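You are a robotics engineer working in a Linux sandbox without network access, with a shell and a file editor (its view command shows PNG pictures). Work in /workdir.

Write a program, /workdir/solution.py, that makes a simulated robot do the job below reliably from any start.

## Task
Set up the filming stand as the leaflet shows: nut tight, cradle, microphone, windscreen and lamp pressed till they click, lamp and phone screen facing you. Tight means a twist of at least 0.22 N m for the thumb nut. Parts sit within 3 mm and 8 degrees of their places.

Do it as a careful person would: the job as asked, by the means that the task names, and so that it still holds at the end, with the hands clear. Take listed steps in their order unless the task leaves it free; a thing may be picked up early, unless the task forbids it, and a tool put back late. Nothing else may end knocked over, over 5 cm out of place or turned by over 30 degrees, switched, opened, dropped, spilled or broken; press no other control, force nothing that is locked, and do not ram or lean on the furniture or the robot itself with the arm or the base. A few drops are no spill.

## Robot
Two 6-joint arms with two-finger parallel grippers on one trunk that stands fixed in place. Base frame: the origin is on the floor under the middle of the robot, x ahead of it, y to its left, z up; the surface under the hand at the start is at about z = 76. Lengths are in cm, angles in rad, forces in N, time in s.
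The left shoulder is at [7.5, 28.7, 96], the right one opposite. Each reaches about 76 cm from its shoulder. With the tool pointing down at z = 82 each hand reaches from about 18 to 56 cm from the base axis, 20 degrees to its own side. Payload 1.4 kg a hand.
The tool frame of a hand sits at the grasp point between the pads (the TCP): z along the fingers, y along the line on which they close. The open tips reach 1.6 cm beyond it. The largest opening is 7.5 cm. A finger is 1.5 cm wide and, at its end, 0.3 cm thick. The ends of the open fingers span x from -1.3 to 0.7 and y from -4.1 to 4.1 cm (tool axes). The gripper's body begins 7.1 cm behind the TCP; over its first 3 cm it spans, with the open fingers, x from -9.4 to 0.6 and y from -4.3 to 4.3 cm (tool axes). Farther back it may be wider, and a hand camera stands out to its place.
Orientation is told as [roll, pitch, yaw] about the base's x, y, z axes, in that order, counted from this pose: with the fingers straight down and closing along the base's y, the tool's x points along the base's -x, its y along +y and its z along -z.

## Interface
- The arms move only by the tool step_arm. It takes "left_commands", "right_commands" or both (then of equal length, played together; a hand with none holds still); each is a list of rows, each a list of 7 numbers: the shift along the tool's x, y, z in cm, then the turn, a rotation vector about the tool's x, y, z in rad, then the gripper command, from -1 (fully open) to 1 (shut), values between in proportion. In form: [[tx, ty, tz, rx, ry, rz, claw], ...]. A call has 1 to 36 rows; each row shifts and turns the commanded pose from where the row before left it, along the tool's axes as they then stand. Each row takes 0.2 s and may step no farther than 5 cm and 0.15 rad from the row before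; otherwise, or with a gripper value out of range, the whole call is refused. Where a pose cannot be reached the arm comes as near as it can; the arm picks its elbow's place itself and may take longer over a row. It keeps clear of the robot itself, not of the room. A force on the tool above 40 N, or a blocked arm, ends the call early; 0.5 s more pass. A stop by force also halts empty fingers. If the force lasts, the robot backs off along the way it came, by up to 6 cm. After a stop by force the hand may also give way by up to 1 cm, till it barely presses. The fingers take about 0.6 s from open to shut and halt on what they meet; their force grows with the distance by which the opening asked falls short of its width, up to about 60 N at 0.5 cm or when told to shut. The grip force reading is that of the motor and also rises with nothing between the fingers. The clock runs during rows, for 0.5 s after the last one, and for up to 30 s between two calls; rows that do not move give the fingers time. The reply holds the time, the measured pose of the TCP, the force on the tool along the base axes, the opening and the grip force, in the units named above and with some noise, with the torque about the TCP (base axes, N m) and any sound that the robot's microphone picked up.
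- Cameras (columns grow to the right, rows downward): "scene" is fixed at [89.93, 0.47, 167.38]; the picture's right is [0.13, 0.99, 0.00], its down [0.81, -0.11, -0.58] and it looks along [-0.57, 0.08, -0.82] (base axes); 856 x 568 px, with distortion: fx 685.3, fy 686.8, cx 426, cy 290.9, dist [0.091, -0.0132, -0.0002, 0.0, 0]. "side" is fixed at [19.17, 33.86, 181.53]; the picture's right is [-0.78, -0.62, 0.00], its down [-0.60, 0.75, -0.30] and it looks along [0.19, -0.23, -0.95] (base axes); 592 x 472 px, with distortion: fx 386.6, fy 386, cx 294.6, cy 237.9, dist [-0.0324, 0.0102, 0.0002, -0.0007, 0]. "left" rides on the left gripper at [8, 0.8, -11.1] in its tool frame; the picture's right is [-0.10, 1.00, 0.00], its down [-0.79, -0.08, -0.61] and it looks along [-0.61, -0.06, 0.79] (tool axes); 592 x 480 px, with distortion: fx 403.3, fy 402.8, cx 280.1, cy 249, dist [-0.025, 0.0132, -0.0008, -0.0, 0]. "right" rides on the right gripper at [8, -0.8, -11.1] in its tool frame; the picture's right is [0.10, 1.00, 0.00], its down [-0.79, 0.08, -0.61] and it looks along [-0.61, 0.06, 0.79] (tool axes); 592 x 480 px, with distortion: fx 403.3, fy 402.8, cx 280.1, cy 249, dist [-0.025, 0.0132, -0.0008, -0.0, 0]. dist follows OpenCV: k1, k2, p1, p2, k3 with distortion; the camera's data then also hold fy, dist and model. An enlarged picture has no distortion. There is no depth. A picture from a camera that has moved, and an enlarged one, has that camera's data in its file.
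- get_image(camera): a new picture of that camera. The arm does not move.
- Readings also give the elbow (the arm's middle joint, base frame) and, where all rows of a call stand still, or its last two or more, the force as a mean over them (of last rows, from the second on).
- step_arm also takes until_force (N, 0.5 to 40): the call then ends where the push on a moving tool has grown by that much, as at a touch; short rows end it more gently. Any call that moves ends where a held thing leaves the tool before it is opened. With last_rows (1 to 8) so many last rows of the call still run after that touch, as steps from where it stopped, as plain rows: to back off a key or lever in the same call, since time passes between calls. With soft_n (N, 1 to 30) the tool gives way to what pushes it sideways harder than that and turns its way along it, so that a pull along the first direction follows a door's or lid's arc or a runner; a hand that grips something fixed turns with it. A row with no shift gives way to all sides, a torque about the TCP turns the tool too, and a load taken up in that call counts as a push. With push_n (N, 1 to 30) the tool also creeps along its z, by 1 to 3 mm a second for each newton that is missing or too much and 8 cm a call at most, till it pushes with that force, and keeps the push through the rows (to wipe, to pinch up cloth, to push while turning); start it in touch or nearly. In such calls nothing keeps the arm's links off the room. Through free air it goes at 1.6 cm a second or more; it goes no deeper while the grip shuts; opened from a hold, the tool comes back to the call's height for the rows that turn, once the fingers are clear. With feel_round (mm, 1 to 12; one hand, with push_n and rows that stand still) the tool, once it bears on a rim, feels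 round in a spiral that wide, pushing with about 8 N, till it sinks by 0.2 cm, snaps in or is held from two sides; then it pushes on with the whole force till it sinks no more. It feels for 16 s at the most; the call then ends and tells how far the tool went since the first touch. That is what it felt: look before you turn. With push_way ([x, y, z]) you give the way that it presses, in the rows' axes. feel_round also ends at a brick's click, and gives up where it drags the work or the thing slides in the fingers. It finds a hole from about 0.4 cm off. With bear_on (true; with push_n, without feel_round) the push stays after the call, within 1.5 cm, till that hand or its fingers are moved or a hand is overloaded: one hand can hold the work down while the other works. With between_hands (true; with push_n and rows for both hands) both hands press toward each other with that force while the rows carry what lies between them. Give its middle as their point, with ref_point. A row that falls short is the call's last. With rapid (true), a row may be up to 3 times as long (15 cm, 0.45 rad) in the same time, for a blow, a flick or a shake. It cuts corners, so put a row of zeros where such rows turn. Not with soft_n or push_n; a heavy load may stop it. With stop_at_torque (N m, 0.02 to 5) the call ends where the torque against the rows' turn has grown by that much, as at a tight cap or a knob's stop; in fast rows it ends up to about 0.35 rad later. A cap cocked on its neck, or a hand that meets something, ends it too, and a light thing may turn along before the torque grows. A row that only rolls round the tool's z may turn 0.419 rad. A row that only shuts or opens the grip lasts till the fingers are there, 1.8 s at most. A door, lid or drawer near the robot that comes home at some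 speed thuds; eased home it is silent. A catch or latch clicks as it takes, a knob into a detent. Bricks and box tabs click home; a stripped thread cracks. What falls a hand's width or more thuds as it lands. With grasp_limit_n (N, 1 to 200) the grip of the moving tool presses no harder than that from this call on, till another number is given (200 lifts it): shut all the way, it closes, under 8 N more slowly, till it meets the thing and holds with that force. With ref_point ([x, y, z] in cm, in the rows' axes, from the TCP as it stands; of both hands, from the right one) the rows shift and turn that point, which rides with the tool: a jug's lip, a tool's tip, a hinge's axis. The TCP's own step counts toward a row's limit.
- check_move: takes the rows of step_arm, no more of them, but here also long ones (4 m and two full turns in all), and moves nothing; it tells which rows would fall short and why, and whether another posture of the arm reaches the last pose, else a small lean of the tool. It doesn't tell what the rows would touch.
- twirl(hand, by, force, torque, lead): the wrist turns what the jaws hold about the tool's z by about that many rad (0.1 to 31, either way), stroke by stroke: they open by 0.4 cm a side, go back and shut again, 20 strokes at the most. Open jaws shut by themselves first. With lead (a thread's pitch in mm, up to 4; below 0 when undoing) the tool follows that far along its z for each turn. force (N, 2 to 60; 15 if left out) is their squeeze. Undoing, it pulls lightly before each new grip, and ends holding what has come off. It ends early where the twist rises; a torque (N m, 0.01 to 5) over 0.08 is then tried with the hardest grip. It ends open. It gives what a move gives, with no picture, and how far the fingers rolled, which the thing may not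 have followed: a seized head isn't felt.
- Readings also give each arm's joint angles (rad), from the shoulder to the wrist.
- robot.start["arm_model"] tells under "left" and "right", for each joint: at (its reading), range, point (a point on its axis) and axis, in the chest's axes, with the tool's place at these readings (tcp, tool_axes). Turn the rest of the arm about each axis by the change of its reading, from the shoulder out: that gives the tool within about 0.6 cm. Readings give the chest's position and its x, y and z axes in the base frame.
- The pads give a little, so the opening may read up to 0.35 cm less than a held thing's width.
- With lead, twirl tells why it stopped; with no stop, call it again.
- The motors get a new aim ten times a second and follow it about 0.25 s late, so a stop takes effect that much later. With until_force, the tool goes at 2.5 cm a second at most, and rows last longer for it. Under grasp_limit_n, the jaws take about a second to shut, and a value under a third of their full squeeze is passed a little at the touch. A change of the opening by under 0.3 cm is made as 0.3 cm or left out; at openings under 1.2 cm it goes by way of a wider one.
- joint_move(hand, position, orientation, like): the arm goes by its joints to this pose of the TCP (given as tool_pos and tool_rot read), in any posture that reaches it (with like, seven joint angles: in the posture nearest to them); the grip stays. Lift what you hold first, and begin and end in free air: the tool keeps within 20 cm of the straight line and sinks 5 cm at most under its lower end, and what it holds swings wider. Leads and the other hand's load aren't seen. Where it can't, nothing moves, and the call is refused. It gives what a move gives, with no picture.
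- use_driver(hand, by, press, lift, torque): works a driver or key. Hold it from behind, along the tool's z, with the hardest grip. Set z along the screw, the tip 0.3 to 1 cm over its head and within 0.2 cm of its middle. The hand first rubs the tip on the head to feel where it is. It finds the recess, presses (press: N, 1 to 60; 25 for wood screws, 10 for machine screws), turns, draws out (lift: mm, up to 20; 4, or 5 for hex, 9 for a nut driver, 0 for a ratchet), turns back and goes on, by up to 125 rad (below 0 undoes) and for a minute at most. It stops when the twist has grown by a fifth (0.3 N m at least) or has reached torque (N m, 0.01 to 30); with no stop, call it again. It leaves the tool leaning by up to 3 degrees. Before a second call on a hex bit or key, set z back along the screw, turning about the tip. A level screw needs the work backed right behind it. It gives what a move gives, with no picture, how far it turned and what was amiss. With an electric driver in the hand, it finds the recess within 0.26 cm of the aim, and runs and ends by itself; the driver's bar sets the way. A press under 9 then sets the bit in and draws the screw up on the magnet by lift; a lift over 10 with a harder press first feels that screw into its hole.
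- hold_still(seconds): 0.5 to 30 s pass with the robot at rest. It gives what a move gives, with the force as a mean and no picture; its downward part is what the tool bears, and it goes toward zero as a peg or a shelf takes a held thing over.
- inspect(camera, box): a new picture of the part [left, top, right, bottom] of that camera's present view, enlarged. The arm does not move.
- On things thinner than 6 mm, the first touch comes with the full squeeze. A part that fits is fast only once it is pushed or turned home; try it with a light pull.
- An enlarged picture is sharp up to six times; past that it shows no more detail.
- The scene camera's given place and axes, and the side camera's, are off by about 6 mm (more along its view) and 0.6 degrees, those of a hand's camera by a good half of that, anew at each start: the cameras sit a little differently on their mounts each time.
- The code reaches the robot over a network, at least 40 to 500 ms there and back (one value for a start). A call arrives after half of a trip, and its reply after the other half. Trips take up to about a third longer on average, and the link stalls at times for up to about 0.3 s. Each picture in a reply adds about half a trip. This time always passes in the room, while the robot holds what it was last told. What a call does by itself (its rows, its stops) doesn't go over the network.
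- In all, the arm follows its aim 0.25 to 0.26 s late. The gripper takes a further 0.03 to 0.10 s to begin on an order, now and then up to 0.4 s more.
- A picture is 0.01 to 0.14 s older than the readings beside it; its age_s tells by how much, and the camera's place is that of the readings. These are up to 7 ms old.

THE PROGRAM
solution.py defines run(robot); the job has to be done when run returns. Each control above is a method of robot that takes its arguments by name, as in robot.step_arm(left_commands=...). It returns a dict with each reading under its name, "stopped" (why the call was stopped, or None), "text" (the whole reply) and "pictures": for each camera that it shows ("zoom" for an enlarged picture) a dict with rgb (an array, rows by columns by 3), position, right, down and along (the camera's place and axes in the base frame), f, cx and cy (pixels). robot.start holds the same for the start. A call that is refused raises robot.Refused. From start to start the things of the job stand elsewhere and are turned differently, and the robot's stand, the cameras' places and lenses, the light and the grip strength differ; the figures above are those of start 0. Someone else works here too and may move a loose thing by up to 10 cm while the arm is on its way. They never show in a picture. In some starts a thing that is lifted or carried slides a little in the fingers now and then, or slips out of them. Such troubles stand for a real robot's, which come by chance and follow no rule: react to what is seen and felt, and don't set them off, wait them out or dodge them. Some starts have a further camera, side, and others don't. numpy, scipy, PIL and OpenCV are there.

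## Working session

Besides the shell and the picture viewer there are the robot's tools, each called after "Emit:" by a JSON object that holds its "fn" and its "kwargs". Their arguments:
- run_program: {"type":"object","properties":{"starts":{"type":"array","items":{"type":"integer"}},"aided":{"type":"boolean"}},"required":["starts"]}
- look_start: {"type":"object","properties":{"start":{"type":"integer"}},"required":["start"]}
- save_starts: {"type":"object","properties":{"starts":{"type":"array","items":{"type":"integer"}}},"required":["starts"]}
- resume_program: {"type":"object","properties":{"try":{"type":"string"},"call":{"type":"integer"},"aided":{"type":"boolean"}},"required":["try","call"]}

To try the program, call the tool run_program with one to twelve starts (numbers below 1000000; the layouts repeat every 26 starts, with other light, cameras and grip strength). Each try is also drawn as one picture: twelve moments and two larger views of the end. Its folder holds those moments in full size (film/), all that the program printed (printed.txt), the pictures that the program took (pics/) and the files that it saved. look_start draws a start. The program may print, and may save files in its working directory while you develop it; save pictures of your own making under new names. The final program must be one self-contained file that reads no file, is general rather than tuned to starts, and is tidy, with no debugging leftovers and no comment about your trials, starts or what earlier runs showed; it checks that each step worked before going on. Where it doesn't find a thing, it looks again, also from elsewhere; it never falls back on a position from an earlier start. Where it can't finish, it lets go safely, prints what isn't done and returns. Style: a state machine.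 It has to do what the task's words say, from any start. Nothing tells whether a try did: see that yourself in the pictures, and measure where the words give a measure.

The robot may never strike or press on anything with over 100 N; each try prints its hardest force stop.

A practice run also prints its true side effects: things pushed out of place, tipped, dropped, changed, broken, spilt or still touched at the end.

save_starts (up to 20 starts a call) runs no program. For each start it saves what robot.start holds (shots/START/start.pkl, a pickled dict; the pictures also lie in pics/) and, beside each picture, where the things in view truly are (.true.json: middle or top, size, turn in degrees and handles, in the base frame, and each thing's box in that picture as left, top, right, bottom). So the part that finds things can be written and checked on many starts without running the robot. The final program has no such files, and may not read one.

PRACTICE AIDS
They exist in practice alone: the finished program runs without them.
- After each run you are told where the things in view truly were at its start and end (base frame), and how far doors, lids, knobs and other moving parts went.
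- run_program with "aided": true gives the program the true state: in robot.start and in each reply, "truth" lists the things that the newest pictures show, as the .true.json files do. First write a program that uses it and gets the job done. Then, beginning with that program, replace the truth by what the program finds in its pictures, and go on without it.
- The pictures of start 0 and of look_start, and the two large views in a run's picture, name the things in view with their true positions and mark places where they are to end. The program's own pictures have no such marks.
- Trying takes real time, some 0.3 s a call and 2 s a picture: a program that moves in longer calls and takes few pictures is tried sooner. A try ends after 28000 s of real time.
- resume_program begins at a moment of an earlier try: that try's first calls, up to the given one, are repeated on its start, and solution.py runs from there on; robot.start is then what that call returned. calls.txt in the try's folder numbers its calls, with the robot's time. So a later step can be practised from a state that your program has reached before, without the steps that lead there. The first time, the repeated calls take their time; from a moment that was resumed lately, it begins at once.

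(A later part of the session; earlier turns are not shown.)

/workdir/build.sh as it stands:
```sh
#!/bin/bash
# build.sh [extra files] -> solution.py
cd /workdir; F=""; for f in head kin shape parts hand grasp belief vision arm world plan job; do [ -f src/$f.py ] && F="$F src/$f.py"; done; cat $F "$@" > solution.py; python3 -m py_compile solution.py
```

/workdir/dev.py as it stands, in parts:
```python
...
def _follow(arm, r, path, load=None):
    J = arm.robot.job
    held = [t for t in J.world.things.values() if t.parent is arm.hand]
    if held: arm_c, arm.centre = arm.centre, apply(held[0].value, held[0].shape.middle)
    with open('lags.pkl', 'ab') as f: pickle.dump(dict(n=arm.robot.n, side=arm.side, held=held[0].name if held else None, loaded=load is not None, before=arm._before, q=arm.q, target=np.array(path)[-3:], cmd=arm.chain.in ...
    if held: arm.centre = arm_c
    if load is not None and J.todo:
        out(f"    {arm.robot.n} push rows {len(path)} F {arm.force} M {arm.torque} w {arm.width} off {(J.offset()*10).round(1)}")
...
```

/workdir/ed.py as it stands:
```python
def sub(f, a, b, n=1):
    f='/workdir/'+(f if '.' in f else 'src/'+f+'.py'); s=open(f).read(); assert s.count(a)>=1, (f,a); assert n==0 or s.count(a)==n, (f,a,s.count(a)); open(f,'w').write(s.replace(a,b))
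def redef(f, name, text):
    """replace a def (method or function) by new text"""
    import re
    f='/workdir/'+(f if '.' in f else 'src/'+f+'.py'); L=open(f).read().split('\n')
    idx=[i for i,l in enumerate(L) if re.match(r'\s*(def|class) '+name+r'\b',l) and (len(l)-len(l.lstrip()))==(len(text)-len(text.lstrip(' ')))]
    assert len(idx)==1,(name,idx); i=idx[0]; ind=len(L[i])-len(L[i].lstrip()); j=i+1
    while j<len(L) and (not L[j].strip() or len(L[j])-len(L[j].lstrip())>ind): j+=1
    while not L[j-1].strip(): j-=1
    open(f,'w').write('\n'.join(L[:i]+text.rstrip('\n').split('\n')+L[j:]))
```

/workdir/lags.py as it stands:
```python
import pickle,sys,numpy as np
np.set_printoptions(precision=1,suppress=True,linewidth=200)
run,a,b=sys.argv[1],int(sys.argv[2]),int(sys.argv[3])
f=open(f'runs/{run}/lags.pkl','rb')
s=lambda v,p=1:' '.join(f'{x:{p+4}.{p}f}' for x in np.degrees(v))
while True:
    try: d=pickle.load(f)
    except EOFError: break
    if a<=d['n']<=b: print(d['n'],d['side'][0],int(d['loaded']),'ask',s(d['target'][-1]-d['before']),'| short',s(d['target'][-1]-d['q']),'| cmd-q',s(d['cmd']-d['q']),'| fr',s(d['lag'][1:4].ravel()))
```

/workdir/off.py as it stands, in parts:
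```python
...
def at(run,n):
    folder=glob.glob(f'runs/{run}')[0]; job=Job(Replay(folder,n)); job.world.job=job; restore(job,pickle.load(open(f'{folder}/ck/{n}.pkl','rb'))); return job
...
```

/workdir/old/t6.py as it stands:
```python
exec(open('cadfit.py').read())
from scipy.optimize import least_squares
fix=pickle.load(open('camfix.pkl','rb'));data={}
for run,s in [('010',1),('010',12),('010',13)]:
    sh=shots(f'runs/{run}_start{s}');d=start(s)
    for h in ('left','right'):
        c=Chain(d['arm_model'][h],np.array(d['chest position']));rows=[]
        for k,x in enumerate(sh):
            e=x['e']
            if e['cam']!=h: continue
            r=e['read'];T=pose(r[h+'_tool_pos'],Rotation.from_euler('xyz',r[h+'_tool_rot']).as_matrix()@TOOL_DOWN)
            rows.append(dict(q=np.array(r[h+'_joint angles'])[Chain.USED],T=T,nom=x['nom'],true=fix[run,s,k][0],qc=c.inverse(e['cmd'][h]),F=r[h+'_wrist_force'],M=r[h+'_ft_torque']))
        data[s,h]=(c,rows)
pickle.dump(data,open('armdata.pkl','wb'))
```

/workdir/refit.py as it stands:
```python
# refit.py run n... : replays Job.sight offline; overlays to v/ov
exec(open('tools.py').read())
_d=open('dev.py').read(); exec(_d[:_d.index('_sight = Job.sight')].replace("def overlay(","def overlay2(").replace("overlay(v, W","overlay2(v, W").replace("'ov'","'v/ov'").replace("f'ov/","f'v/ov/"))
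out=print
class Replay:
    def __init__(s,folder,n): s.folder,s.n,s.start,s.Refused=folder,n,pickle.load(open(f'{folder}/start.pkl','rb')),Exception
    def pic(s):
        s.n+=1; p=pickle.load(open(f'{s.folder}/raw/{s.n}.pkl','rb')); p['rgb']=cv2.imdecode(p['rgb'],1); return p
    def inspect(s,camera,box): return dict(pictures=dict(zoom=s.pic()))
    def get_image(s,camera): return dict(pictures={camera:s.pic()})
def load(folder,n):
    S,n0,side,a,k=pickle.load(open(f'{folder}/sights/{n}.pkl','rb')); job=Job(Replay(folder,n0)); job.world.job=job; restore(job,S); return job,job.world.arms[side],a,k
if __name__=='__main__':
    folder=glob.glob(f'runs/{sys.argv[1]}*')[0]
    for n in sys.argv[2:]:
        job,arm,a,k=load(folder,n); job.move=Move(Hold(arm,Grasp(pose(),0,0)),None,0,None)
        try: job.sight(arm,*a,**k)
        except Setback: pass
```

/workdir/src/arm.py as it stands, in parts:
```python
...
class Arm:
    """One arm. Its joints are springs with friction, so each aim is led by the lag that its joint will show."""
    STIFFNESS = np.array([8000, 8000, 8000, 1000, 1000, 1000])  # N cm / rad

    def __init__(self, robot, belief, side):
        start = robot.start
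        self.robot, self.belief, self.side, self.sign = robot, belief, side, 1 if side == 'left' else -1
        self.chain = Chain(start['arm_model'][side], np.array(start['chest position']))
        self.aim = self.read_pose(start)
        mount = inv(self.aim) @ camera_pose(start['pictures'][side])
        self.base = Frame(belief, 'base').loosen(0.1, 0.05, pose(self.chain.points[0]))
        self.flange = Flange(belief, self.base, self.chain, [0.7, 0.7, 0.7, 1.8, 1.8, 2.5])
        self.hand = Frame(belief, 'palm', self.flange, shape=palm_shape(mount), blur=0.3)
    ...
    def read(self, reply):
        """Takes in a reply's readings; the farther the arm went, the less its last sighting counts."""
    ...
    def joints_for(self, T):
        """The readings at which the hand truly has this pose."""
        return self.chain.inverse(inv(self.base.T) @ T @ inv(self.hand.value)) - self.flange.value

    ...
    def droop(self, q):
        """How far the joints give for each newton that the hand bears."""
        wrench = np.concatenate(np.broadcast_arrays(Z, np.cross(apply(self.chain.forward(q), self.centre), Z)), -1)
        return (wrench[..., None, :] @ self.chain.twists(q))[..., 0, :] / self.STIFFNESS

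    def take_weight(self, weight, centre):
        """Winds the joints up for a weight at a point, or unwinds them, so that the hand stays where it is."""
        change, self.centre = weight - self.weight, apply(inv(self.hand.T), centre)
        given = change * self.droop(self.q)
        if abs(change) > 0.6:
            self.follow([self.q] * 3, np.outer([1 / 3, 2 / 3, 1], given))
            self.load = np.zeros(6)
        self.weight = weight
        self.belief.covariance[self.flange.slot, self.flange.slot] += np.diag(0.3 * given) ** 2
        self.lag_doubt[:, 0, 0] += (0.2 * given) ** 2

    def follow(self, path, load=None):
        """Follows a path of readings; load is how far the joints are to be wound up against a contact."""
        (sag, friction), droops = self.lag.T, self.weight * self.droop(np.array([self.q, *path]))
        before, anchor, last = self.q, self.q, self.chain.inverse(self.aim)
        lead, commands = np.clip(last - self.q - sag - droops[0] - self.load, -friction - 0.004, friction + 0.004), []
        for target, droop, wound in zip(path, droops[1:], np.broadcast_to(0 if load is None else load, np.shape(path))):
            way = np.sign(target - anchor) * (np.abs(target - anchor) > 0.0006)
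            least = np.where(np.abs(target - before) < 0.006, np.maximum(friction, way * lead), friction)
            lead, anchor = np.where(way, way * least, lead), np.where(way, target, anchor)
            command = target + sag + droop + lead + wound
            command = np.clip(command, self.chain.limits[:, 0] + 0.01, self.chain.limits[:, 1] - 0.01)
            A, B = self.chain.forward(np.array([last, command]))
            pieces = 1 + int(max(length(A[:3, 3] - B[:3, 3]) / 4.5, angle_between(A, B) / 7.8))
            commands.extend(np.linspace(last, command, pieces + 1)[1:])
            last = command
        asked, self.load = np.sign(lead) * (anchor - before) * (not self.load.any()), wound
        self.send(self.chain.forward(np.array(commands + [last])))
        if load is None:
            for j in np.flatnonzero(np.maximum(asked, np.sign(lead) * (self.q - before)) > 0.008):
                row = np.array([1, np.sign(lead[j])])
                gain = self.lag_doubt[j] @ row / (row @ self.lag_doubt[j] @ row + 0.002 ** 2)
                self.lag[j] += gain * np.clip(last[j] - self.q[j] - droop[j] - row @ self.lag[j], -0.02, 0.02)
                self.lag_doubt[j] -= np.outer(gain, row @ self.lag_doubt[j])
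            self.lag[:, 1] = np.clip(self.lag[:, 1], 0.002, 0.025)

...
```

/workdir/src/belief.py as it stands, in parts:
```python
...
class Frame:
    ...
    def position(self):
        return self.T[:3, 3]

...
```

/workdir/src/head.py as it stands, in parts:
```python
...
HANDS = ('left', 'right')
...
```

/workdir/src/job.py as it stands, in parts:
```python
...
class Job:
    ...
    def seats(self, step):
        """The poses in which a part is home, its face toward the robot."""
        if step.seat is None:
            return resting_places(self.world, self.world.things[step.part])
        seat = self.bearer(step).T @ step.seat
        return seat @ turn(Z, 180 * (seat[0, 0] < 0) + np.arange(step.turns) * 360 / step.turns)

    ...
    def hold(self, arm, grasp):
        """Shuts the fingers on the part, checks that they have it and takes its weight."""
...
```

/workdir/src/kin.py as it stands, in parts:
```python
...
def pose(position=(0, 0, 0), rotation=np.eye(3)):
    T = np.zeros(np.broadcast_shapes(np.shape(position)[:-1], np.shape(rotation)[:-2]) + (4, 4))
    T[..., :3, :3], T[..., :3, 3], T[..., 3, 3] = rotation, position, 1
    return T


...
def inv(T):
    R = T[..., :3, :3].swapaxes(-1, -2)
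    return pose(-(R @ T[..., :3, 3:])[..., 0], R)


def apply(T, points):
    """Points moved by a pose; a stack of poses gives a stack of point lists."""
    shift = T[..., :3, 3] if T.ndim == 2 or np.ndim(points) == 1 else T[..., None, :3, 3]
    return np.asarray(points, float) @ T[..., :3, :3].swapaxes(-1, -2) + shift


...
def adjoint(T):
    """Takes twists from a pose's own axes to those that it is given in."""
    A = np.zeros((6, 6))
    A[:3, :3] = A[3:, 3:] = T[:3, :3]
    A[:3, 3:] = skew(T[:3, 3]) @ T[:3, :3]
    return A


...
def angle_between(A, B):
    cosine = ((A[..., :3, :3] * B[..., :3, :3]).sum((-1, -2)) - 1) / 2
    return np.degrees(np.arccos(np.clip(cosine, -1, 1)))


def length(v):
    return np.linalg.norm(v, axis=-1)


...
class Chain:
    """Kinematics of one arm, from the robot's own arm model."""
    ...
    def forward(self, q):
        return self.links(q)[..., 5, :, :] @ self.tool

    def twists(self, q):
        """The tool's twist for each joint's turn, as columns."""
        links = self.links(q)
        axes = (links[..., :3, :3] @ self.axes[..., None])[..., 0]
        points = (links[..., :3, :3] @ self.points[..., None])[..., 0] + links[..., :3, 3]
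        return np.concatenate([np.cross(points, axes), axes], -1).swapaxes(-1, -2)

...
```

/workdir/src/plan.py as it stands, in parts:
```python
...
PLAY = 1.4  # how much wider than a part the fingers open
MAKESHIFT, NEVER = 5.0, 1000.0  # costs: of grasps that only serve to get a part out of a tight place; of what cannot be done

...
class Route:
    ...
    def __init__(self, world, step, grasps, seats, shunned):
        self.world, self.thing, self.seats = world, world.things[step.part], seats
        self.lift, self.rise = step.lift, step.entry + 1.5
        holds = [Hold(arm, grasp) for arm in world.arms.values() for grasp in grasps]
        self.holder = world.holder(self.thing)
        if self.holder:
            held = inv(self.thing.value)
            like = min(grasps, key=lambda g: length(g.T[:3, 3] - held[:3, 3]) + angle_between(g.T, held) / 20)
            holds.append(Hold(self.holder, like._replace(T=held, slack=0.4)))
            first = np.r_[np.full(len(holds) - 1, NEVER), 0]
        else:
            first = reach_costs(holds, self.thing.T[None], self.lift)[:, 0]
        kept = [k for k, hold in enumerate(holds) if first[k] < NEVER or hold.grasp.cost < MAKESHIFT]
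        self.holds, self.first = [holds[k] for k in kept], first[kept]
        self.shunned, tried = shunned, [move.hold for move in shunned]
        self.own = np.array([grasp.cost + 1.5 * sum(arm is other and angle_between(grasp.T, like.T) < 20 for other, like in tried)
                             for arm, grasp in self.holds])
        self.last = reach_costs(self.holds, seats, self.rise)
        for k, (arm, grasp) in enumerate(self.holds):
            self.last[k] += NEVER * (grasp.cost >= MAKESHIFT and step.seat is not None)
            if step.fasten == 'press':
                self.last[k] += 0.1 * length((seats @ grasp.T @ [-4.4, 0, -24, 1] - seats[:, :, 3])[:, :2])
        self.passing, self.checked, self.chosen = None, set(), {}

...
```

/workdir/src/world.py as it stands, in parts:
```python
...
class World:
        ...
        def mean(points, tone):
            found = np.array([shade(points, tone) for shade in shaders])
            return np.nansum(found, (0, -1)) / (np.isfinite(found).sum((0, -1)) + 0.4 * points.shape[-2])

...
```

```bash
cd /workdir && python3 lags.py 033_start29 0 420 | grep " l 0" | awk 'NR%4==1' | cut -c1-4,88-200 | head -40; grep -n "SETBACK" -A1 runs/033_start29/log.txt | cut -c1-100 | head -4; cat off.py
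```

```text
1 l .1 | cmd-q  -0.3  -0.5   0.6  -0.5  -0.4  -0.4 | fr   0.1   0.6  -0.1   0.6  -0.0   0.5
34 l0.2 | cmd-q  -0.2   0.7  -0.7   0.8  -0.2  -0.2 | fr   0.1   0.6  -0.1   0.6  -0.1   0.4
44 l0.4 | cmd-q  -0.2   0.6   0.2  -0.5  -0.5  -0.3 | fr  -0.2   0.8  -0.4   0.5  -0.1   0.5
51 l0.1 | cmd-q  -0.2   0.7  -0.0  -0.5  -0.7  -0.1 | fr  -0.2   0.8  -0.4   0.5  -0.2   0.5
65 l0.3 | cmd-q  -0.3  -0.9   0.1  -0.4   0.0   0.2 | fr  -0.1   0.7  -0.4   0.5   0.0   0.5
73 l0.1 | cmd-q   0.3  -1.3  -1.3  -0.2  -0.5   0.2 | fr  -0.1   0.7  -0.4   0.4   0.3   0.5
81 l0.0 | cmd-q  -0.2  -0.1  -0.3  -0.4  -1.2   0.4 | fr   0.2   0.7  -0.2   0.4   0.2   0.4
100  0.5 | cmd-q   0.3  -0.5   0.6   0.3   0.4   1.1 | fr   0.2   0.7   0.1   0.4  -0.0   0.3
146  0.3 | cmd-q   0.5   0.6  -0.3   0.4   0.7   0.7 | fr  -0.1   0.7   0.2   0.6  -0.1   0.5
156 -0.4 | cmd-q   0.3   1.0  -1.2   0.8   0.3   0.4 | fr   0.1   1.0  -0.5   0.7   0.2   0.6
166  0.3 | cmd-q   0.3   0.9  -1.0   1.2   0.7   0.9 | fr  -0.1   1.0  -0.1   0.9   0.3   0.9
178 -0.0 | cmd-q   0.3   0.4  -0.1   0.2   0.5   0.5 | fr  -0.4   0.8   0.4   0.5  -0.2   0.5
188  0.2 | cmd-q   0.4   0.9  -0.7   0.9   0.6   0.8 | fr  -0.1   0.9  -0.1   0.6   0.3   0.6
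200  0.4 | cmd-q   0.3   0.9  -0.8   1.0   0.5   0.9 | fr  -0.1   0.9  -0.1   0.7   0.3   0.7
210  0.4 | cmd-q   0.5   1.1  -1.2   1.0   0.8   0.9 | fr  -0.0   1.1  -0.2   0.9   0.3   0.8
222 -0.0 | cmd-q   0.3   0.5  -0.1   0.5   0.5   0.8 | fr  -0.4   0.9   0.5   0.6  -0.2   0.6
256 -0.2 | cmd-q   0.4  -1.3   1.1  -0.7   0.6   0.8 | fr  -0.4   0.9   0.5   0.5  -0.2   0.5
323 -0.1 | cmd-q   0.8  -0.1   2.7  -1.5  -0.8   1.2 | fr  -0.7   0.7   1.6   0.6  -0.7   0.8
329  0.1 | cmd-q   0.9  -1.5   1.9  -1.1  -0.5   1.3 | fr  -0.6   0.7   1.4   0.6  -0.4   0.7
342 -0.0 | cmd-q   1.0  -0.4   1.9   0.6   1.5   1.8 | fr  -0.9   0.8   2.2   0.4  -0.0   0.7
362  0.4 | cmd-q   0.9  -2.5   2.8   1.4   1.2   2.2 | fr  -1.4   1.0   2.3   0.5   0.8   0.5
374 -0.1 | cmd-q   0.6  -0.3   2.1  -1.8  -0.3   0.9 | fr  -1.3   1.0   2.4   0.4  -0.9   0.6
380 -0.1 | cmd-q   0.4  -1.8   1.7  -0.7   0.1   0.1 | fr  -1.0   0.8   2.3   0.4  -0.9   0.5
388 -0.6 | cmd-q   1.0  -1.6   2.1   1.1  -0.6   2.1 | fr  -0.2   0.9   1.3   0.7   0.8   0.7
412 -0.6 | cmd-q  -0.3  -0.7   2.6  -0.6   0.2  -0.3 | fr  -1.4   0.7   1.7   0.8   0.3   0.8
188:  !! SETBACK stopped in row 5 (right hand): the held thing left the tool; the commanded pose is 
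189-== 287 cradle recover clock 662 real 1269 cpu 61 mem 318
--
305:  !! SETBACK it did not click
# helpers: job at a checkpoint, offline
exec(open('refit.py').read().split("if __name__")[0])
def at(run,n):
    folder=glob.glob(f'runs/{run}')[0]; job=Job(Replay(folder,n)); job.world.job=job; restore(job,pickle.load(open(f'{folder}/ck/{n}.pkl','rb'))); return job
def who(W,arm,q,width=None):
    held=[t for t in W.known() if t.parent is arm.hand]; bodies=arm.placed(q[None],arm.width if width is None else width)
    bodies+=[(t.shape,bodies[0][1]@t.value,0.) for t in held]; o=W.other(arm); res=[]
    obs=list(zip([t.name for t in W.known()+[W.room] if t not in held]+['trunk'],W.obstacles(held)))+[('other',x) for x in o.obstacles(o.q,o.width)]
    for bn,b in zip('palm f1 f2 upper fore housing load'.split(),bodies):
        for on,ob in obs:
            g=clearance([b],[ob],2.3)[0]
            if g<2.2: res.append((round(g,2),bn,on))
    return sorted(res)
```

```bash
cd /workdir && cat > t22.py <<'EOF'
exec(open('off.py').read())
np.set_printoptions(precision=2,suppress=True,linewidth=200)
for run in sys.argv[1:]:
    start=pickle.load(open(f'runs/{run}/start.pkl','rb')); D=[]
    stops=[int(l.split()[1]) for l in open(f'runs/{run}/log.txt') if l.startswith('   >>') and ('stopped' in l or 'out of reach' in l)]
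    f=open(f'runs/{run}/lags.pkl','rb')
    while True:
        try: D.append(pickle.load(f))
        except EOFError: break
    for side in HANDS:
      ch=Chain(start['arm_model'][side],np.array(start['chest position']))
      for a,b in zip([0]+stops,stops+[9999]):
        A=[];y=[];J=[]
        for d in D:
            if d['side']!=side or d['loaded'] or d['held'] in('bar','phone','lamp') or not a<d['n']<b: continue
            t=np.vstack([d['before'],d['target']]); way=np.sign(t[-1]-t[-2]); Ji=np.linalg.inv(adjoint(pose([-40,0,-90]))@ch.twists(d['q']))
            for j in range(6):
                if way[j]*(d['q']-d['before'])[j]>0.02 and abs(d['cmd']-d['q'])[j]<.3:
                    r=np.zeros(24); r[j]=1; r[6+j]=way[j]; r[12:18]=Ji[j]
                    tw=ch.twists(d['q'])[:,j]; c=apply(ch.forward(d['q']),np.array([-3,0,-13.])); r[18+j]=np.r_[Z,np.cross(c,Z)]@tw/Arm.STIFFNESS[j]
                    A.append(r); y.append((d['cmd']-d['q'])[j]); J.append(j)
        if len(y)<80: continue
        A,y,J=map(np.array,(A,y,J)); s=f'{run} {side[0]} {a}'
        for cols in (np.r_[:12],np.r_[:18],np.r_[:12,18:24],np.r_[:24]):
            w=np.ones(len(y))
            for _ in range(6):
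                x=np.linalg.lstsq(A[:,cols]*w[:,None],y*w,rcond=1e-6)[0]; e=y-A[:,cols]@x; w=1/np.sqrt(1+(e/.004)**2)
            s+=' | '+' '.join(f'{np.degrees(np.abs(e[J==j]).mean()):.2f}' for j in (1,2,3))
        print(s,'E',x[12:15]*10,np.degrees(x[15:18]),'W',x[19:22])
EOF
python3 t22.py 033_start29 033_start22 033_start25 033_start30 033_start23 033_start18 033_start43
```

```text
033_start29 l 0 | 0.21 0.31 0.26 | 0.19 0.30 0.25 | 0.21 0.30 0.26 | 0.19 0.30 0.25 E [ 0.99 -0.87  3.1 ] [-0.22 -0.11  0.07] W [ 1.14 -4.19  0.31]
033_start29 l 286 | 0.84 1.67 1.19 | 0.39 0.48 0.53 | 0.84 1.67 1.19 | 0.39 0.48 0.53 E [-5.31  4.68 -0.99] [-0.05  0.47  0.85] W [ 0.42 -1.74 -0.09]
033_start29 r 0 | 0.27 0.27 0.25 | 0.20 0.18 0.25 | 0.15 0.26 0.23 | 0.15 0.18 0.23 E [-0.73 -0.65  1.5 ] [-0.39 -0.71  0.37] W [ 3.85 -1.54  0.72]
033_start29 r 286 | 0.19 0.18 0.20 | 0.19 0.13 0.20 | 0.19 0.18 0.20 | 0.19 0.13 0.18 E [-0.25 -0.22 -1.47] [ 0.01 -0.02 -0.01] W [0.31 2.38 0.23]
033_start22 l 0 | 0.26 0.23 0.25 | 0.28 0.20 0.22 | 0.24 0.22 0.24 | 0.24 0.20 0.21 E [-0.68  0.6   0.69] [ 0.11 -0.09  0.15] W [ 3.32 -3.46  0.79]
033_start22 r 0 | 0.25 0.31 0.28 | 0.24 0.26 0.24 | 0.25 0.30 0.28 | 0.24 0.26 0.24 E [0.56 0.49 2.38] [ 0.25 -0.24  0.22] W [ 0.53 -0.84 -0.11]
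033_start25 l 0 | 0.36 0.73 0.62 | 0.31 0.67 0.57 | 0.34 0.71 0.60 | 0.29 0.68 0.54 E [ 0.34 -0.3  -0.77] [-0.18 -0.37  0.23] W [-2.95 11.84  1.78]
033_start25 r 0 | 0.20 0.34 0.29 | 0.20 0.33 0.28 | 0.20 0.32 0.29 | 0.20 0.32 0.28 E [0.14 0.12 1.42] [ 0.03 -0.19  0.06] W [0.56 5.63 0.26]
033_start30 l 0 | 0.28 0.48 0.45 | 0.28 0.41 0.37 | 0.28 0.48 0.43 | 0.26 0.39 0.36 E [ 1.46 -1.29 -0.15] [ 0.1  -0.25  0.07] W [ 2.27 -5.92  0.45]
033_start30 r 0 | 0.26 0.16 0.23 | 0.22 0.13 0.25 | 0.22 0.13 0.22 | 0.22 0.11 0.23 E [0.72 0.63 2.98] [ 0.02 -0.08  0.  ] W [ 1.44 33.27 -0.46]
033_start23 l 310 | 0.23 0.21 0.25 | 0.23 0.22 0.24 | 0.21 0.20 0.25 | 0.19 0.21 0.24 E [ 0.45 -0.39  0.73] [ 0.01 -0.04 -0.01] W [ 2.59  1.47 -0.11]
033_start23 r 0 | 0.26 0.45 0.42 | 0.22 0.38 0.39 | 0.24 0.43 0.42 | 0.23 0.38 0.37 E [1.6  1.41 3.5 ] [ 0.35 -0.36  0.04] W [-1.53  4.58 -1.02]
033_start18 l 44 | 0.20 0.21 0.25 | 0.19 0.13 0.22 | 0.19 0.20 0.25 | 0.19 0.13 0.22 E [ 1.25 -1.1   2.71] [-0.39 -0.2  -0.08] W [-0.25 -0.34 -0.09]
033_start18 r 44 | 0.33 0.39 0.26 | 0.28 0.36 0.23 | 0.29 0.38 0.26 | 0.27 0.36 0.23 E [-0.38 -0.33  4.66] [ 0.4 -0.3 -0.1] W [ 1.15 -2.69  0.24]
033_start43 l 0 | 0.20 0.39 0.37 | 0.19 0.32 0.35 | 0.20 0.39 0.37 | 0.18 0.33 0.35 E [-0.1   0.09 -0.24] [ 0.06 -0.4   0.09] W [ 1.7   0.64 -0.29]
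033_start43 r 0 | 0.21 0.27 0.21 | 0.16 0.25 0.13 | 0.19 0.27 0.21 | 0.16 0.22 0.14 E [-0.55 -0.49  1.31] [-0.15  0.04 -0.14] W [  1.42 -10.86   0.47]
```

```bash
cd /workdir && cat > t23.py <<'EOF'
exec(open('off.py').read())
for run in sorted(glob.glob('runs/03*')):
    L=open(run+'/log.txt').read().split('\n'); last=None
    for i,l in enumerate(L):
        if 'SETBACK' in l and 'left the tool' in l:
            n=int(L[i+1].split()[1]); j=at(run[5:],n); j0=at(run[5:],int(last.split()[1])); t=j.thing; t0=j0.thing
            low=lambda t:apply(t.T,t.shape.cloud)[:,2].min()-76.9
            print(run,last[:30],l[24:32],'from',t0.position.round(1),f'{low(t0):.1f} to',t.position.round(1),f'{low(t):.1f}',next((m for m in L[i:] if 'find' in m),''))
        if l.startswith('== '): last=l
EOF
python3 t23.py; for s in 18 20 23 29; do echo $s; grep "inhand \[" runs/033_start$s/log.txt | sed 's/\[[a-z].*inhand//; s/toseat.*//' | awk '{s=$0; gsub(/[][m]/," ",s); n=split(s,a," "); m=0; for(i=n-5;i<=n;i++){v=a[i]<0?-a[i]:a[i]; if(v>m)m=v} if(m>2.5&&m<30)print}'; done | cut -c1-100
```

```text
runs/031_start15 == 279 cradle pick clock 551 r row 8 (r from [ 33.9 -28.4  77.4] -0.4 to [ 33.7 -28.3  79.9] 2.2   find cra 0.65 [ 33.3 -27.3  77.4] up[-1.  0.  0.]
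runs/031_start15 == 338 cradle seat clock 660 r row 19 ( from [36.5 -2.8 79.2] 1.5 to [49.1 -6.4 87.7] 7.8   find cra 0.75 [ 49.6 -14.5  77.3] up[-1.  0.  0.]
runs/031_start9 == 841 lamp seat clock 1544 re row 5 (r from [52.5  5.  85.9] 8.9 to [ 56.8   9.2 107.9] 30.5   find lam 0.67 [52.2  6.5 95.3] up[-0. -0.  1.]
runs/031_start9 == 929 lamp hand_over clock 17 row 17 ( from [ 40.8  -6.8 104.5] 25.6 to [ 40.5 -12.6  99.5] 21.7   find lam 0.14 [41.9 12.3 79.2] up[-1. -0.  0.]
runs/033_start18 == 43 remote seat clock 92 rea row 13 ( from [ 33.  -30.   79.8] 2.7 to [ 36.1 -18.6  87.4] 10.5   find rem 0.87 [ 35.5 -21.2  77.8] up[-0.  0.  1.]
runs/033_start20 == 61 bar pick clock 106 real  row 7 (r from [30.2  0.3 77.5] 0.5 to [30.7  1.2 80.4] 3.1   find bar 0.66 [25.7 -0.5 77.2] up[ 0.1  0.  -1. ]
runs/033_start23 == 309 cradle seat clock 642 r row 5 (l from [29.5 -6.4 79.7] 1.9 to [31.  -6.8 83. ] 5.2   find cra 0.62 [31.4 -7.5 77.3] up[-1. -0. -0.]
runs/033_start29 == 285 cradle set_down clock 6 row 5 (r from [ 42.1 -40.6  79.9] 2.1 to [ 40.4 -36.7  86.9] 9.1   find cra 0.56 [ 42.9 -40.8  77.4] up[-1. -0. -0.]
runs/033_start35 == 583 lamp seat clock 1239 re row 5 (l from [52.4  6.6 86.5] 9.5 to [ 56.8   5.6 101. ] 23.8   find lam 0.67 [52.6  6.7 95.4] up[-0. -0.  1.]
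18
  450 see phone 0.72  [ 0.4  0.2 -2.9]mm [ 0.1 -0.1  0.6] 
20
23
  120 see nut 0.87  [ 0.1 -1.1 -2. ]mm [-2.7 -0.1 -0.2] 
  470 see phone 0.64  [ 0.6 -3.7  2.8]mm [-2.1 -0.4 -0.2]
  534 see lamp 0.62  [ 0.2  0.  -0. ]mm [ 0.1 -0.1  4.4] 
29
  504 see phone 0.39  [ 2.6 -0.5  0.2]mm [-0.6 -1.   0.7]
  507 see phone 0.73  [3.  0.3 1. ]mm [-0.1 -0.2 -1.3]
  510 see phone 0.47  [ 5.8  3.5 -0.8]mm [ 1.8 -2.7 -0.4]
  524 see phone 0.55  [-10.   -2.   -1.2]mm [-1.2  3.2  0.4]
  538 see phone 0.78  [7.1 1.3 0.4]mm [ 0.6 -1.3  0.1]
  606 see lamp 0.59  [ 2.8  3.3 -0.4]mm [ 0.8 -1.3  2.2] 
  619 see lamp 0.61  [ 4.2  2.6 -0.1]mm [ 0.7 -1.1  3.2] 
```

```bash
cd /workdir && grep -c "" runs/03[13]*/printed.txt | tr '\n' ' '; cat runs/029*/printed.txt runs/03[13]*/printed.txt | sed 's/in row [0-9]*//' | cut -c1-70 | sort | uniq -c | sort -rn | head -40; cat refit.py; cat t6.py; cat par.sh
```

```text
runs/031_start1/printed.txt:2 runs/031_start12/printed.txt:2 runs/031_start14/printed.txt:8 runs/031_start15/printed.txt:3 runs/031_start16/printed.txt:2 runs/031_start17/printed.txt:13 runs/031_start19/printed.txt:5 runs/031_start21/printed.txt:3 runs/031_start24/printed.txt:1 runs/031_start9/printed.txt:15 runs/033_start18/printed.txt:3 runs/033_start20/printed.txt:13 runs/033_start22/printed.txt:1 runs/033_start23/printed.txt:3 runs/033_start25/printed.txt:1 runs/033_start29/printed.txt:4 runs/033_start30/printed.txt:1 runs/033_start35/printed.txt:6 runs/033_start43/printed.txt:1 runs/033_start45/printed.txt:2      35 windscreen: it does not show where it was
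     28 lamp: it is not in sight
     19 The stand is set up.
     11 bar: no hold takes it to its place
     10 lamp: it does not go into its place
     10 cradle: it lies the other way round
      9 remote: it does not go into its place
      9 phone: it is not in sight
      9 phone: it does not go into its place
      7 nut: it is not in sight
      7 lamp: it is stuck
      5 Not done: lamp
      4 phone: the fingers missed it
      4 lamp: stopped  (left hand): the held thing left the tool; the commande
      4 lamp: stopped  (left hand): the arm was blocked; the commanded pose is
      4 lamp: it does not show where it was
      4 cradle: stopped  (left hand): the held thing left the tool; the comman
      3 nut: stopped  (left hand): the held thing left the tool; the commanded
      3 lamp: no hold takes it to its place
      3 Not done: windscreen, phone, lamp
      2 nut: stopped  (right hand): the held thing left the tool; the commande
      2 nut: it does not show where it was
      2 lamp: stopped  (right hand): the held thing left the tool; the command
      2 lamp: it did not stay in its place
      2 cradle: the right arm has no free way
      2 cradle: stopped  (right hand): the held thing left the tool; the comma
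      2 cradle: it does not show where it was
      1 windscreen: the fingers missed it
      1 windscreen: stopped  (left hand): the force on the tool passed its lim
      1 windscreen: it did not click
      1 remote: stopped  (right hand): the held thing left the tool; the comma
      1 phone: the right hand fell short
      1 phone: stopped  (left hand): the held thing left the tool; the command
      1 phone: it is stuck
      1 nut: it is not on its thread
      1 microphone: it does not show where it was
      1 lamp: it did not click
      1 bar: stopped  (right hand): the held thing left the tool; the commande
      1 Not done: phone, lamp
      1 Not done: nut, cradle, microphone, windscreen, phone, lamp
# refit.py run n... : replays Job.sight offline; overlays to v/ov
exec(open('tools.py').read())
_d=open('dev.py').read(); exec(_d[:_d.index('_sight = Job.sight')].replace("def overlay(","def overlay2(").replace("overlay(v, W","overlay2(v, W").replace("'ov'","'v/ov'").replace("f'ov/","f'v/ov/"))
out=print
class Replay:
    def __init__(s,folder,n): s.folder,s.n,s.start,s.Refused=folder,n,pickle.load(open(f'{folder}/start.pkl','rb')),Exception
    def pic(s):
        s.n+=1; p=pickle.load(open(f'{s.folder}/raw/{s.n}.pkl','rb')); p['rgb']=cv2.imdecode(p['rgb'],1); return p
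    def inspect(s,camera,box): return dict(pictures=dict(zoom=s.pic()))
    def get_image(s,camera): return dict(pictures={camera:s.pic()})
def load(folder,n):
    S,n0,side,a,k=pickle.load(open(f'{folder}/sights/{n}.pkl','rb')); job=Job(Replay(folder,n0)); job.world.job=job; restore(job,S); return job,job.world.arms[side],a,k
if __name__=='__main__':
    folder=glob.glob(f'runs/{sys.argv[1]}*')[0]
    for n in sys.argv[2:]:
        job,arm,a,k=load(folder,n); job.move=Move(Hold(arm,Grasp(pose(),0,0)),None,0,None)
        try: job.sight(arm,*a,**k)
        except Setback: pass
exec(open('tools.py').read())
class Fake: pass
def hl(T):
    z=T[:3,2]; return f"h{np.degrees(np.arctan2(z[1],z[0])):.0f} l{np.degrees(np.arccos(-z[2])):.0f}"
parts=sys.argv[1].split(','); G={}
for s in map(int,sys.argv[2:]):
    r=Fake(); r.start=start(s); W=World(r); P=true_poses(s); W.missing=set()
    W.board.put(None,P['board'])
    for n,t in W.things.items(): t.put(W.board,P[n])
    line=f"{s} {P['board'][:2,3].round()}"
    for st in STEPS:
        th=W.things[st.part]; seats=W.things[st.on].T@st.seat@turn(Z,np.arange(st.turns)*360/st.turns)
        if st.part=='phone': seats=seats[:1]
        if st.part in parts or parts==['all']:
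            if st.part not in G: G[st.part]=usable_grasps(th,W.arms['left'])
            t0=time.time()
            try:
                R=Route(W,st,G[st.part],seats,[]); m=R.solve()
                if not m: R=Route(W,st,[g._replace(slack=g.slack+.3) for g in G[st.part]],seats,[]); m=R.solve(); line+=' SLACK'
                line+=f" |{st.part[:3]} {R.cheapest()[1]:.0f} "; T=th.T
                while m:
                    line+=f"{m.hold.arm.side[0].upper()}{m.hold.grasp.width:.1f}{m.hold.grasp.T[:3,3].round().astype(int).tolist()}({hl(T@m.hold.grasp.T)}>{hl(m.goal@m.hold.grasp.T)})" if parts!=['all'] else m.hold.arm.side[0].upper()
                    line+='^' if m.aloft else '_' if m.onward else ''; T=m.goal; m=m.onward
            except Setback as e: line+=f" |{st.part[:3]} FAIL"
            if time.time()-t0>3: line+=f" {time.time()-t0:.0f}s"
        th.put(W.things[st.on],seats[0] if st.part!='nut' else raised(seats[0],-1.93))
    print(line,flush=True)
#!/bin/bash
export OMP_NUM_THREADS=1 OPENBLAS_NUM_THREADS=1
(timeout 560 python3 "$@" $(seq 0 12) > v/o1.txt 2>&1 &  timeout 560 python3 "$@" $(seq 13 25) > v/o2.txt 2>&1; wait); cat v/o1.txt v/o2.txt
```

```bash
cd /workdir && cat > t24.py <<'EOF'
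exec(open('off.py').read())
np.set_printoptions(precision=1,suppress=True,linewidth=200)
R=[]
for run in sorted(glob.glob('runs/03[123]*')):
    start=pickle.load(open(f'{run}/start.pkl','rb')); D=[]
    blocked=[int(l.split()[1]) for l in open(f'{run}/log.txt') if l.startswith('   >>') and 'blocked' in l]
    f=open(f'{run}/lags.pkl','rb')
    while True:
        try: d=pickle.load(f)
        except EOFError: break
        if np.abs(d['cmd']-d['q']).max()>.3:
            ch=Chain(start['arm_model'][d['side']],np.array(start['chest position'])); A,B=ch.forward(np.array([d['cmd'],d['q']]))
            R.append((np.abs(d['cmd']-d['q']).max(),run[5:],d['n'],np.degrees(d['cmd']-d['q']),f"{length(A[:3,3]-B[:3,3]):.1f}cm {angle_between(A,B):.0f}deg",d['F'],'NEXT BLOCKED'*(d['n']+1 in blocked)))
for r in sorted(R,key=lambda r:-r[0])[:22]: print(*r[1:])
EOF
python3 t24.py
```

```text
031_start17 725 [ 0.8  7.1  5.7 26.   0.3  1.4] 20.8cm 38deg [ 2.1 -1.3 19. ] NEXT BLOCKED
032_start17 49 [-0.1  6.3  5.1 24.3  0.3  0.3] 19.2cm 36deg [-1.4  1.3 15.3] 
031_start14 1070 [-0.1  7.5  4.8 23.9 -0.2 -0.8] 21.0cm 36deg [-2.6  1.1 15.7] 
032_start7 47 [-0.   6.1  5.6 23.8 -0.8  0.1] 19.6cm 36deg [ 5.6 -1.9 15.5] 
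031_start12 501 [-0.4  5.8  4.4 23.7 -0.4  0. ] 18.0cm 34deg [ 0.  -0.3 15. ] 
033_start35 572 [ 0.1  6.3  5.4 23.5  0.  -1.1] 19.5cm 36deg [ 4.  -2.2 13.4] NEXT BLOCKED
031_start21 579 [ 0.   6.4  5.4 23.  -0.5 -1. ] 19.9cm 35deg [-0.7  0.7 14.3] 
031_start1 474 [ 0.2  5.7  6.1 22.3 -0.2 -0.8] 18.6cm 34deg [ 2.1 -1.3 14.1] 
031_start17 724 [ 0.9  6.4  4.9 22.2  0.4  0.9] 18.2cm 33deg [ 1.1 -0.4 14.8] 
032_start17 48 [ 0.3  5.4  4.4 20.5  0.2  0.4] 16.5cm 30deg [ 0.4  0.2 13.7] 
032_start7 46 [-0.1  5.   4.7 20.5 -0.3  0.4] 16.7cm 30deg [ 2.3 -0.2 13.2] 
031_start14 898 [ 0.2  6.4  4.3 20.4 -1.   0.5] 17.2cm 31deg [ 5.2 -2.4 13.4] 
033_start23 552 [ 1.1  4.8  2.7 20.4  1.3  5.1] 14.0cm 27deg [-1.8 -2.2 12.9] 
031_start14 1069 [ 0.2  6.4  4.  20.2 -0.  -0.7] 17.9cm 31deg [ 0.  -0.5 13. ] 
031_start16 489 [-0.   5.2  4.4 20.1  0.4 -0.9] 16.3cm 30deg [ 2.3 -2.9 12. ] 
033_start43 539 [ 0.2  6.1  5.2 19.9 -0.   0.1] 17.6cm 31deg [-3.8  2.9 15.4] 
031_start1 359 [-0.9  6.7  4.1 19.9 -0.9 -0.7] 18.0cm 31deg [-0.9 -0.2 15.1] 
031_start12 500 [-0.3  5.2  3.7 19.8 -0.4  0.1] 15.4cm 29deg [ 1.1 -0.1 14.2] 
033_start35 571 [ 0.   5.3  4.8 19.6  0.4 -0.9] 16.6cm 30deg [ 2.9 -1.3 12.2] 
032_start9 49 [ 0.1  4.9  4.7 19.5  0.3 -0.9] 16.2cm 29deg [-0.8  0.2 12.4] 
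033_start23 403 [-0.3  5.6  3.5 19.4 -2.6 -0.4] 13.7cm 29deg [ 0.  -0.2 15.4] 
031_start21 578 [ 0.2  5.4  4.8 19.3 -0.5 -0.8] 17.1cm 30deg [ 3.2 -1.  10.5] 
```

```bash
cd /workdir && cp -r src src_bak8 && cat > v/e2.py <<'EOF'
import sys; sys.path.insert(0, '/workdir')
from ed import *
redef('arm', 'droop', '''    def droop(self, q, centre):
        """How far the joints give for each newton that the hand bears at a point of its frame."""
        wrench = np.concatenate(np.broadcast_arrays(Z, np.cross(apply(self.chain.forward(q), centre), Z)), -1)
        return (wrench[..., None, :] @ self.chain.twists(q))[..., 0, :] / self.STIFFNESS
''')
sub('arm', "change * self.droop(self.q)", "change * self.droop(self.q, self.centre)")
sub('arm', "self.droop(np.array([self.q, *path]))", "self.droop(np.array([self.q, *path]), self.centre)")
sub('arm', "  # N cm / rad\n", "  # N cm / rad\n    MOST_WOUND = 0.55  # rad; beyond this the arm counts as blocked\n")
sub('dev.py', "arm.droop(arm.q)", "arm.droop(arm.q, arm.centre)")
sub('plan', """                self.last[k] += 0.1 * length((seats @ grasp.T @ [-4.4, 0, -24, 1] - seats[:, :, 3])[:, :2])
""", """                give = np.abs(arm.droop(arm.joints_for(seats @ grasp.T), inv(grasp.T)[:3, 3])).max(-1)
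                self.last[k] += 60 * give + 0.4 * np.maximum(FIRM - arm.MOST_WOUND / give, 0)
""")
sub('plan', "MAKESHIFT, NEVER =", "FIRM = 27  # the hardest push on a part that is to click (N)\nMAKESHIFT, NEVER =")
sub('t6.py', "                    line+='^' if", "                    if not m.onward and st.fasten=='press': line+=f'{.55/np.abs(m.hold.arm.droop(m.hold.arm.joints_for(m.goal@m.hold.grasp.T),inv(m.hold.grasp.T)[:3,3])).max():.0f}N'\n                    line+='^' if")
EOF
python3 v/e2.py; ./build.sh; export OMP_NUM_THREADS=1 OPENBLAS_NUM_THREADS=1; (python3 t6.py lamp 0 1 3 4 5 6 7 & python3 t6.py lamp 8 10 11 15 18 19; wait); ./par.sh t6.py all
```

```text
8 [42. 15.] |lam 3 L2.5[-1, 4, 17](h17 l80>h17 l80)33N
0 [42. 10.] |lam 3 L2.5[-1, -6, 15](h-10 l73>h-10 l73)29N
1 [42.  5.] |lam 4 L2.5[-1, -6, 15](h-10 l73>h-10 l73)31N
10 [52.  0.] |lam 3 L2.5[-1, 0, 18](h10 l90>h10 l90)38N
11 [52.  5.] |lam 3 L2.5[-1, -6, 8](h10 l73>h10 l73)52N
3 [42.  0.] |lam 3 L2.5[-1, -7, 11](h0 l70>h0 l70)53N
15 [47.  0.] |lam 3 L2.5[-1, -7, 11](h0 l70>h0 l70)46N
4 [47. 10.] |lam 3 L2.5[-1, 4, 17](h17 l80>h17 l80)34N
5 [37. 15.] |lam 4 L2.5[-1, -6, 15](h-10 l73>h-10 l73)29N
18 [37.  0.] |lam 4 L2.5[-1, -7, 11](h0 l70>h0 l70)59N
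6 [42. -5.] |lam 3 L2.5[-1, -7, 11](h0 l70>h0 l70)59N
19 [47. -5.] |lam 3 L2.5[-1, -7, 11](h0 l70>h0 l70)51N
7 [47.  5.] |lam 3 L2.5[-1, -6, 8](h10 l73>h10 l73)60N
0 [42. 10.] |rem 6 R_L |bar 1 L |nut 1 R |cra 8 R_L53N |mic 6 L33N |win 1 L100N |pho 3 R |lam 3 L29N
1 [42.  5.] |rem 2 R |bar 1 L |nut 1 R |cra 9 R_L58N 4s |mic 8 L_R29N |win 1 L99N |pho 3 R |lam 4 L31N
2 [42. 10.] |rem 2 R |bar 1 L |nut 2 R |cra 8 R_L53N |mic 2 L44N |win 1 L100N |pho 3 R |lam 3 L29N
3 [42.  0.] |rem 6 R_L |bar 1 R |nut 1 R |cra 8 R_L64N |mic 7 L30N |win 1 L96N |pho 4 R |lam 3 L53N
4 [47. 10.] |rem 2 L |bar 2 L |nut 1 L |cra 15 R_L46N |mic 8 L_L31N 3s |win 1 L90N |pho 4 R |lam 3 L34N
5 [37. 15.] |rem 7 R_L |bar 1 L |nut 1 L |cra 11 R^L95N 3s |mic 8 L_L42N 6s |win 1 L115N |pho 1 L |lam 4 L29N
6 [42. -5.] |rem 3 R |bar 1 R |nut 1 R |cra 11 R_L48N |mic 7 L30N |win 1 L91N |pho 14 R^L |lam 3 L59N
7 [47.  5.] |rem 2 R |bar 2 L |nut 1 L |cra 9 R_L50N |mic 3 L40N |win 1 L88N |pho 15 R^L |lam 3 L60N
8 [42. 15.] |rem 6 L |bar 1 L |nut 2 R |cra 9 R_L47N |mic 3 L55N |win 1 L97N |pho 3 L |lam 3 L33N
9 [47.  5.] |rem 17 R_L |bar 2 L |nut 1 L |cra 8 R_L50N |mic 3 L33N |win 1 L88N |pho 15 R^L |lam 3 L60N
10 [52.  0.] |rem 2 R |bar 11 L^R |nut 2 R |cra 12 R_L37N |mic 3 L33N |win 2 L53N |pho 18 R^L^R |lam 3 L38N
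11 [52.  5.] |rem 2 R |bar 11 R^L |nut 2 L |cra 9 L_L45N |mic 3 L29N |win 2 L53N |pho 18 R^L^R |lam 3 L52N
12 [42.  5.] |rem 13 R_L |bar 1 L |nut 1 R |cra 9 R_L58N 3s |mic 4 L31N |win 1 L99N |pho 3 R |lam 4 L31N
13 [42. 10.] |rem 2 R |bar 1 L |nut 1 L |cra 9 R_L53N |mic 3 L44N |win 1 L100N |pho 3 R |lam 3 L29N
14 [52.  0.] |rem 7 R_L |bar 11 R^L |nut 2 R |cra 11 R_L37N |mic 8 L_L31N 4s |win 2 L53N |pho 18 R^L^R |lam 3 L38N
15 [47.  0.] |rem 13 R_L |bar 2 R |nut 1 R |cra 10 R_L40N |mic 8 L_R33N 3s |win 1 L87N |pho 15 R^L |lam 3 L46N
16 [47. 10.] |rem 2 R |bar 2 L |nut 8 R_L |cra 3 L46N |mic 7 L34N |win 1 L90N |pho 4 R |lam 3 L34N
17 [47. 10.] |rem 6 R_L |bar 2 L SLACK |nut 1001  3s |cra 8 R_L46N |mic 8 L_L31N 5s |win 1 L87N |pho 4 R |lam 3 L33N
18 [37.  0.] |rem 7 R_R |bar 1 R |nut 1 R |cra 10 R^L48N 4s |mic 7 L31N |win 1 L106N |pho 3 R |lam 4 L59N
19 [47. -5.] |rem 3 R |bar 2 R |nut 1 R |cra 12 L^R91N 4s |mic 8 L_R51N 5s |win 2 L56N |pho 18 R^L^R |lam 3 L51N
20 [42.  0.] |rem 2 L |bar 1 R |nut 1 R |cra 8 R_L64N |mic 8 L_R28N 3s |win 1 L96N |pho 4 R |lam 3 L53N
21 [52.  5.] |rem 6 R_L |bar 11 L^R |nut 2 R |cra 9 R_L45N |mic 4 L37N |win 2 L53N |pho 18 R^L^R |lam 3 L52N
22 [42. -5.] |rem 2 R |bar 1 R |nut 1 R |cra 10 R_L48N |mic 7 L30N |win 1 L91N |pho 14 R^L |lam 3 L59N
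23 [42. -5.] |rem 6 R_L |bar 1 R |nut 1 R |cra 11 R_L47N |mic 3 L29N |win 1 L91N |pho 14 R^L |lam 3 L59N
24 [37.  0.] |rem 4 R |bar 1 R |nut 1 R |cra 10 R^L48N 4s |mic 13 L_R29N 6s |win 1 L106N |pho 3 R |lam 4 L59N
25 [37. 15.] |rem 2 R |bar 1 L |nut 1 L |cra 10 L^R92N 5s |mic 4 L35N |win 1 L115N |pho 1 L |lam 4 L29N
```

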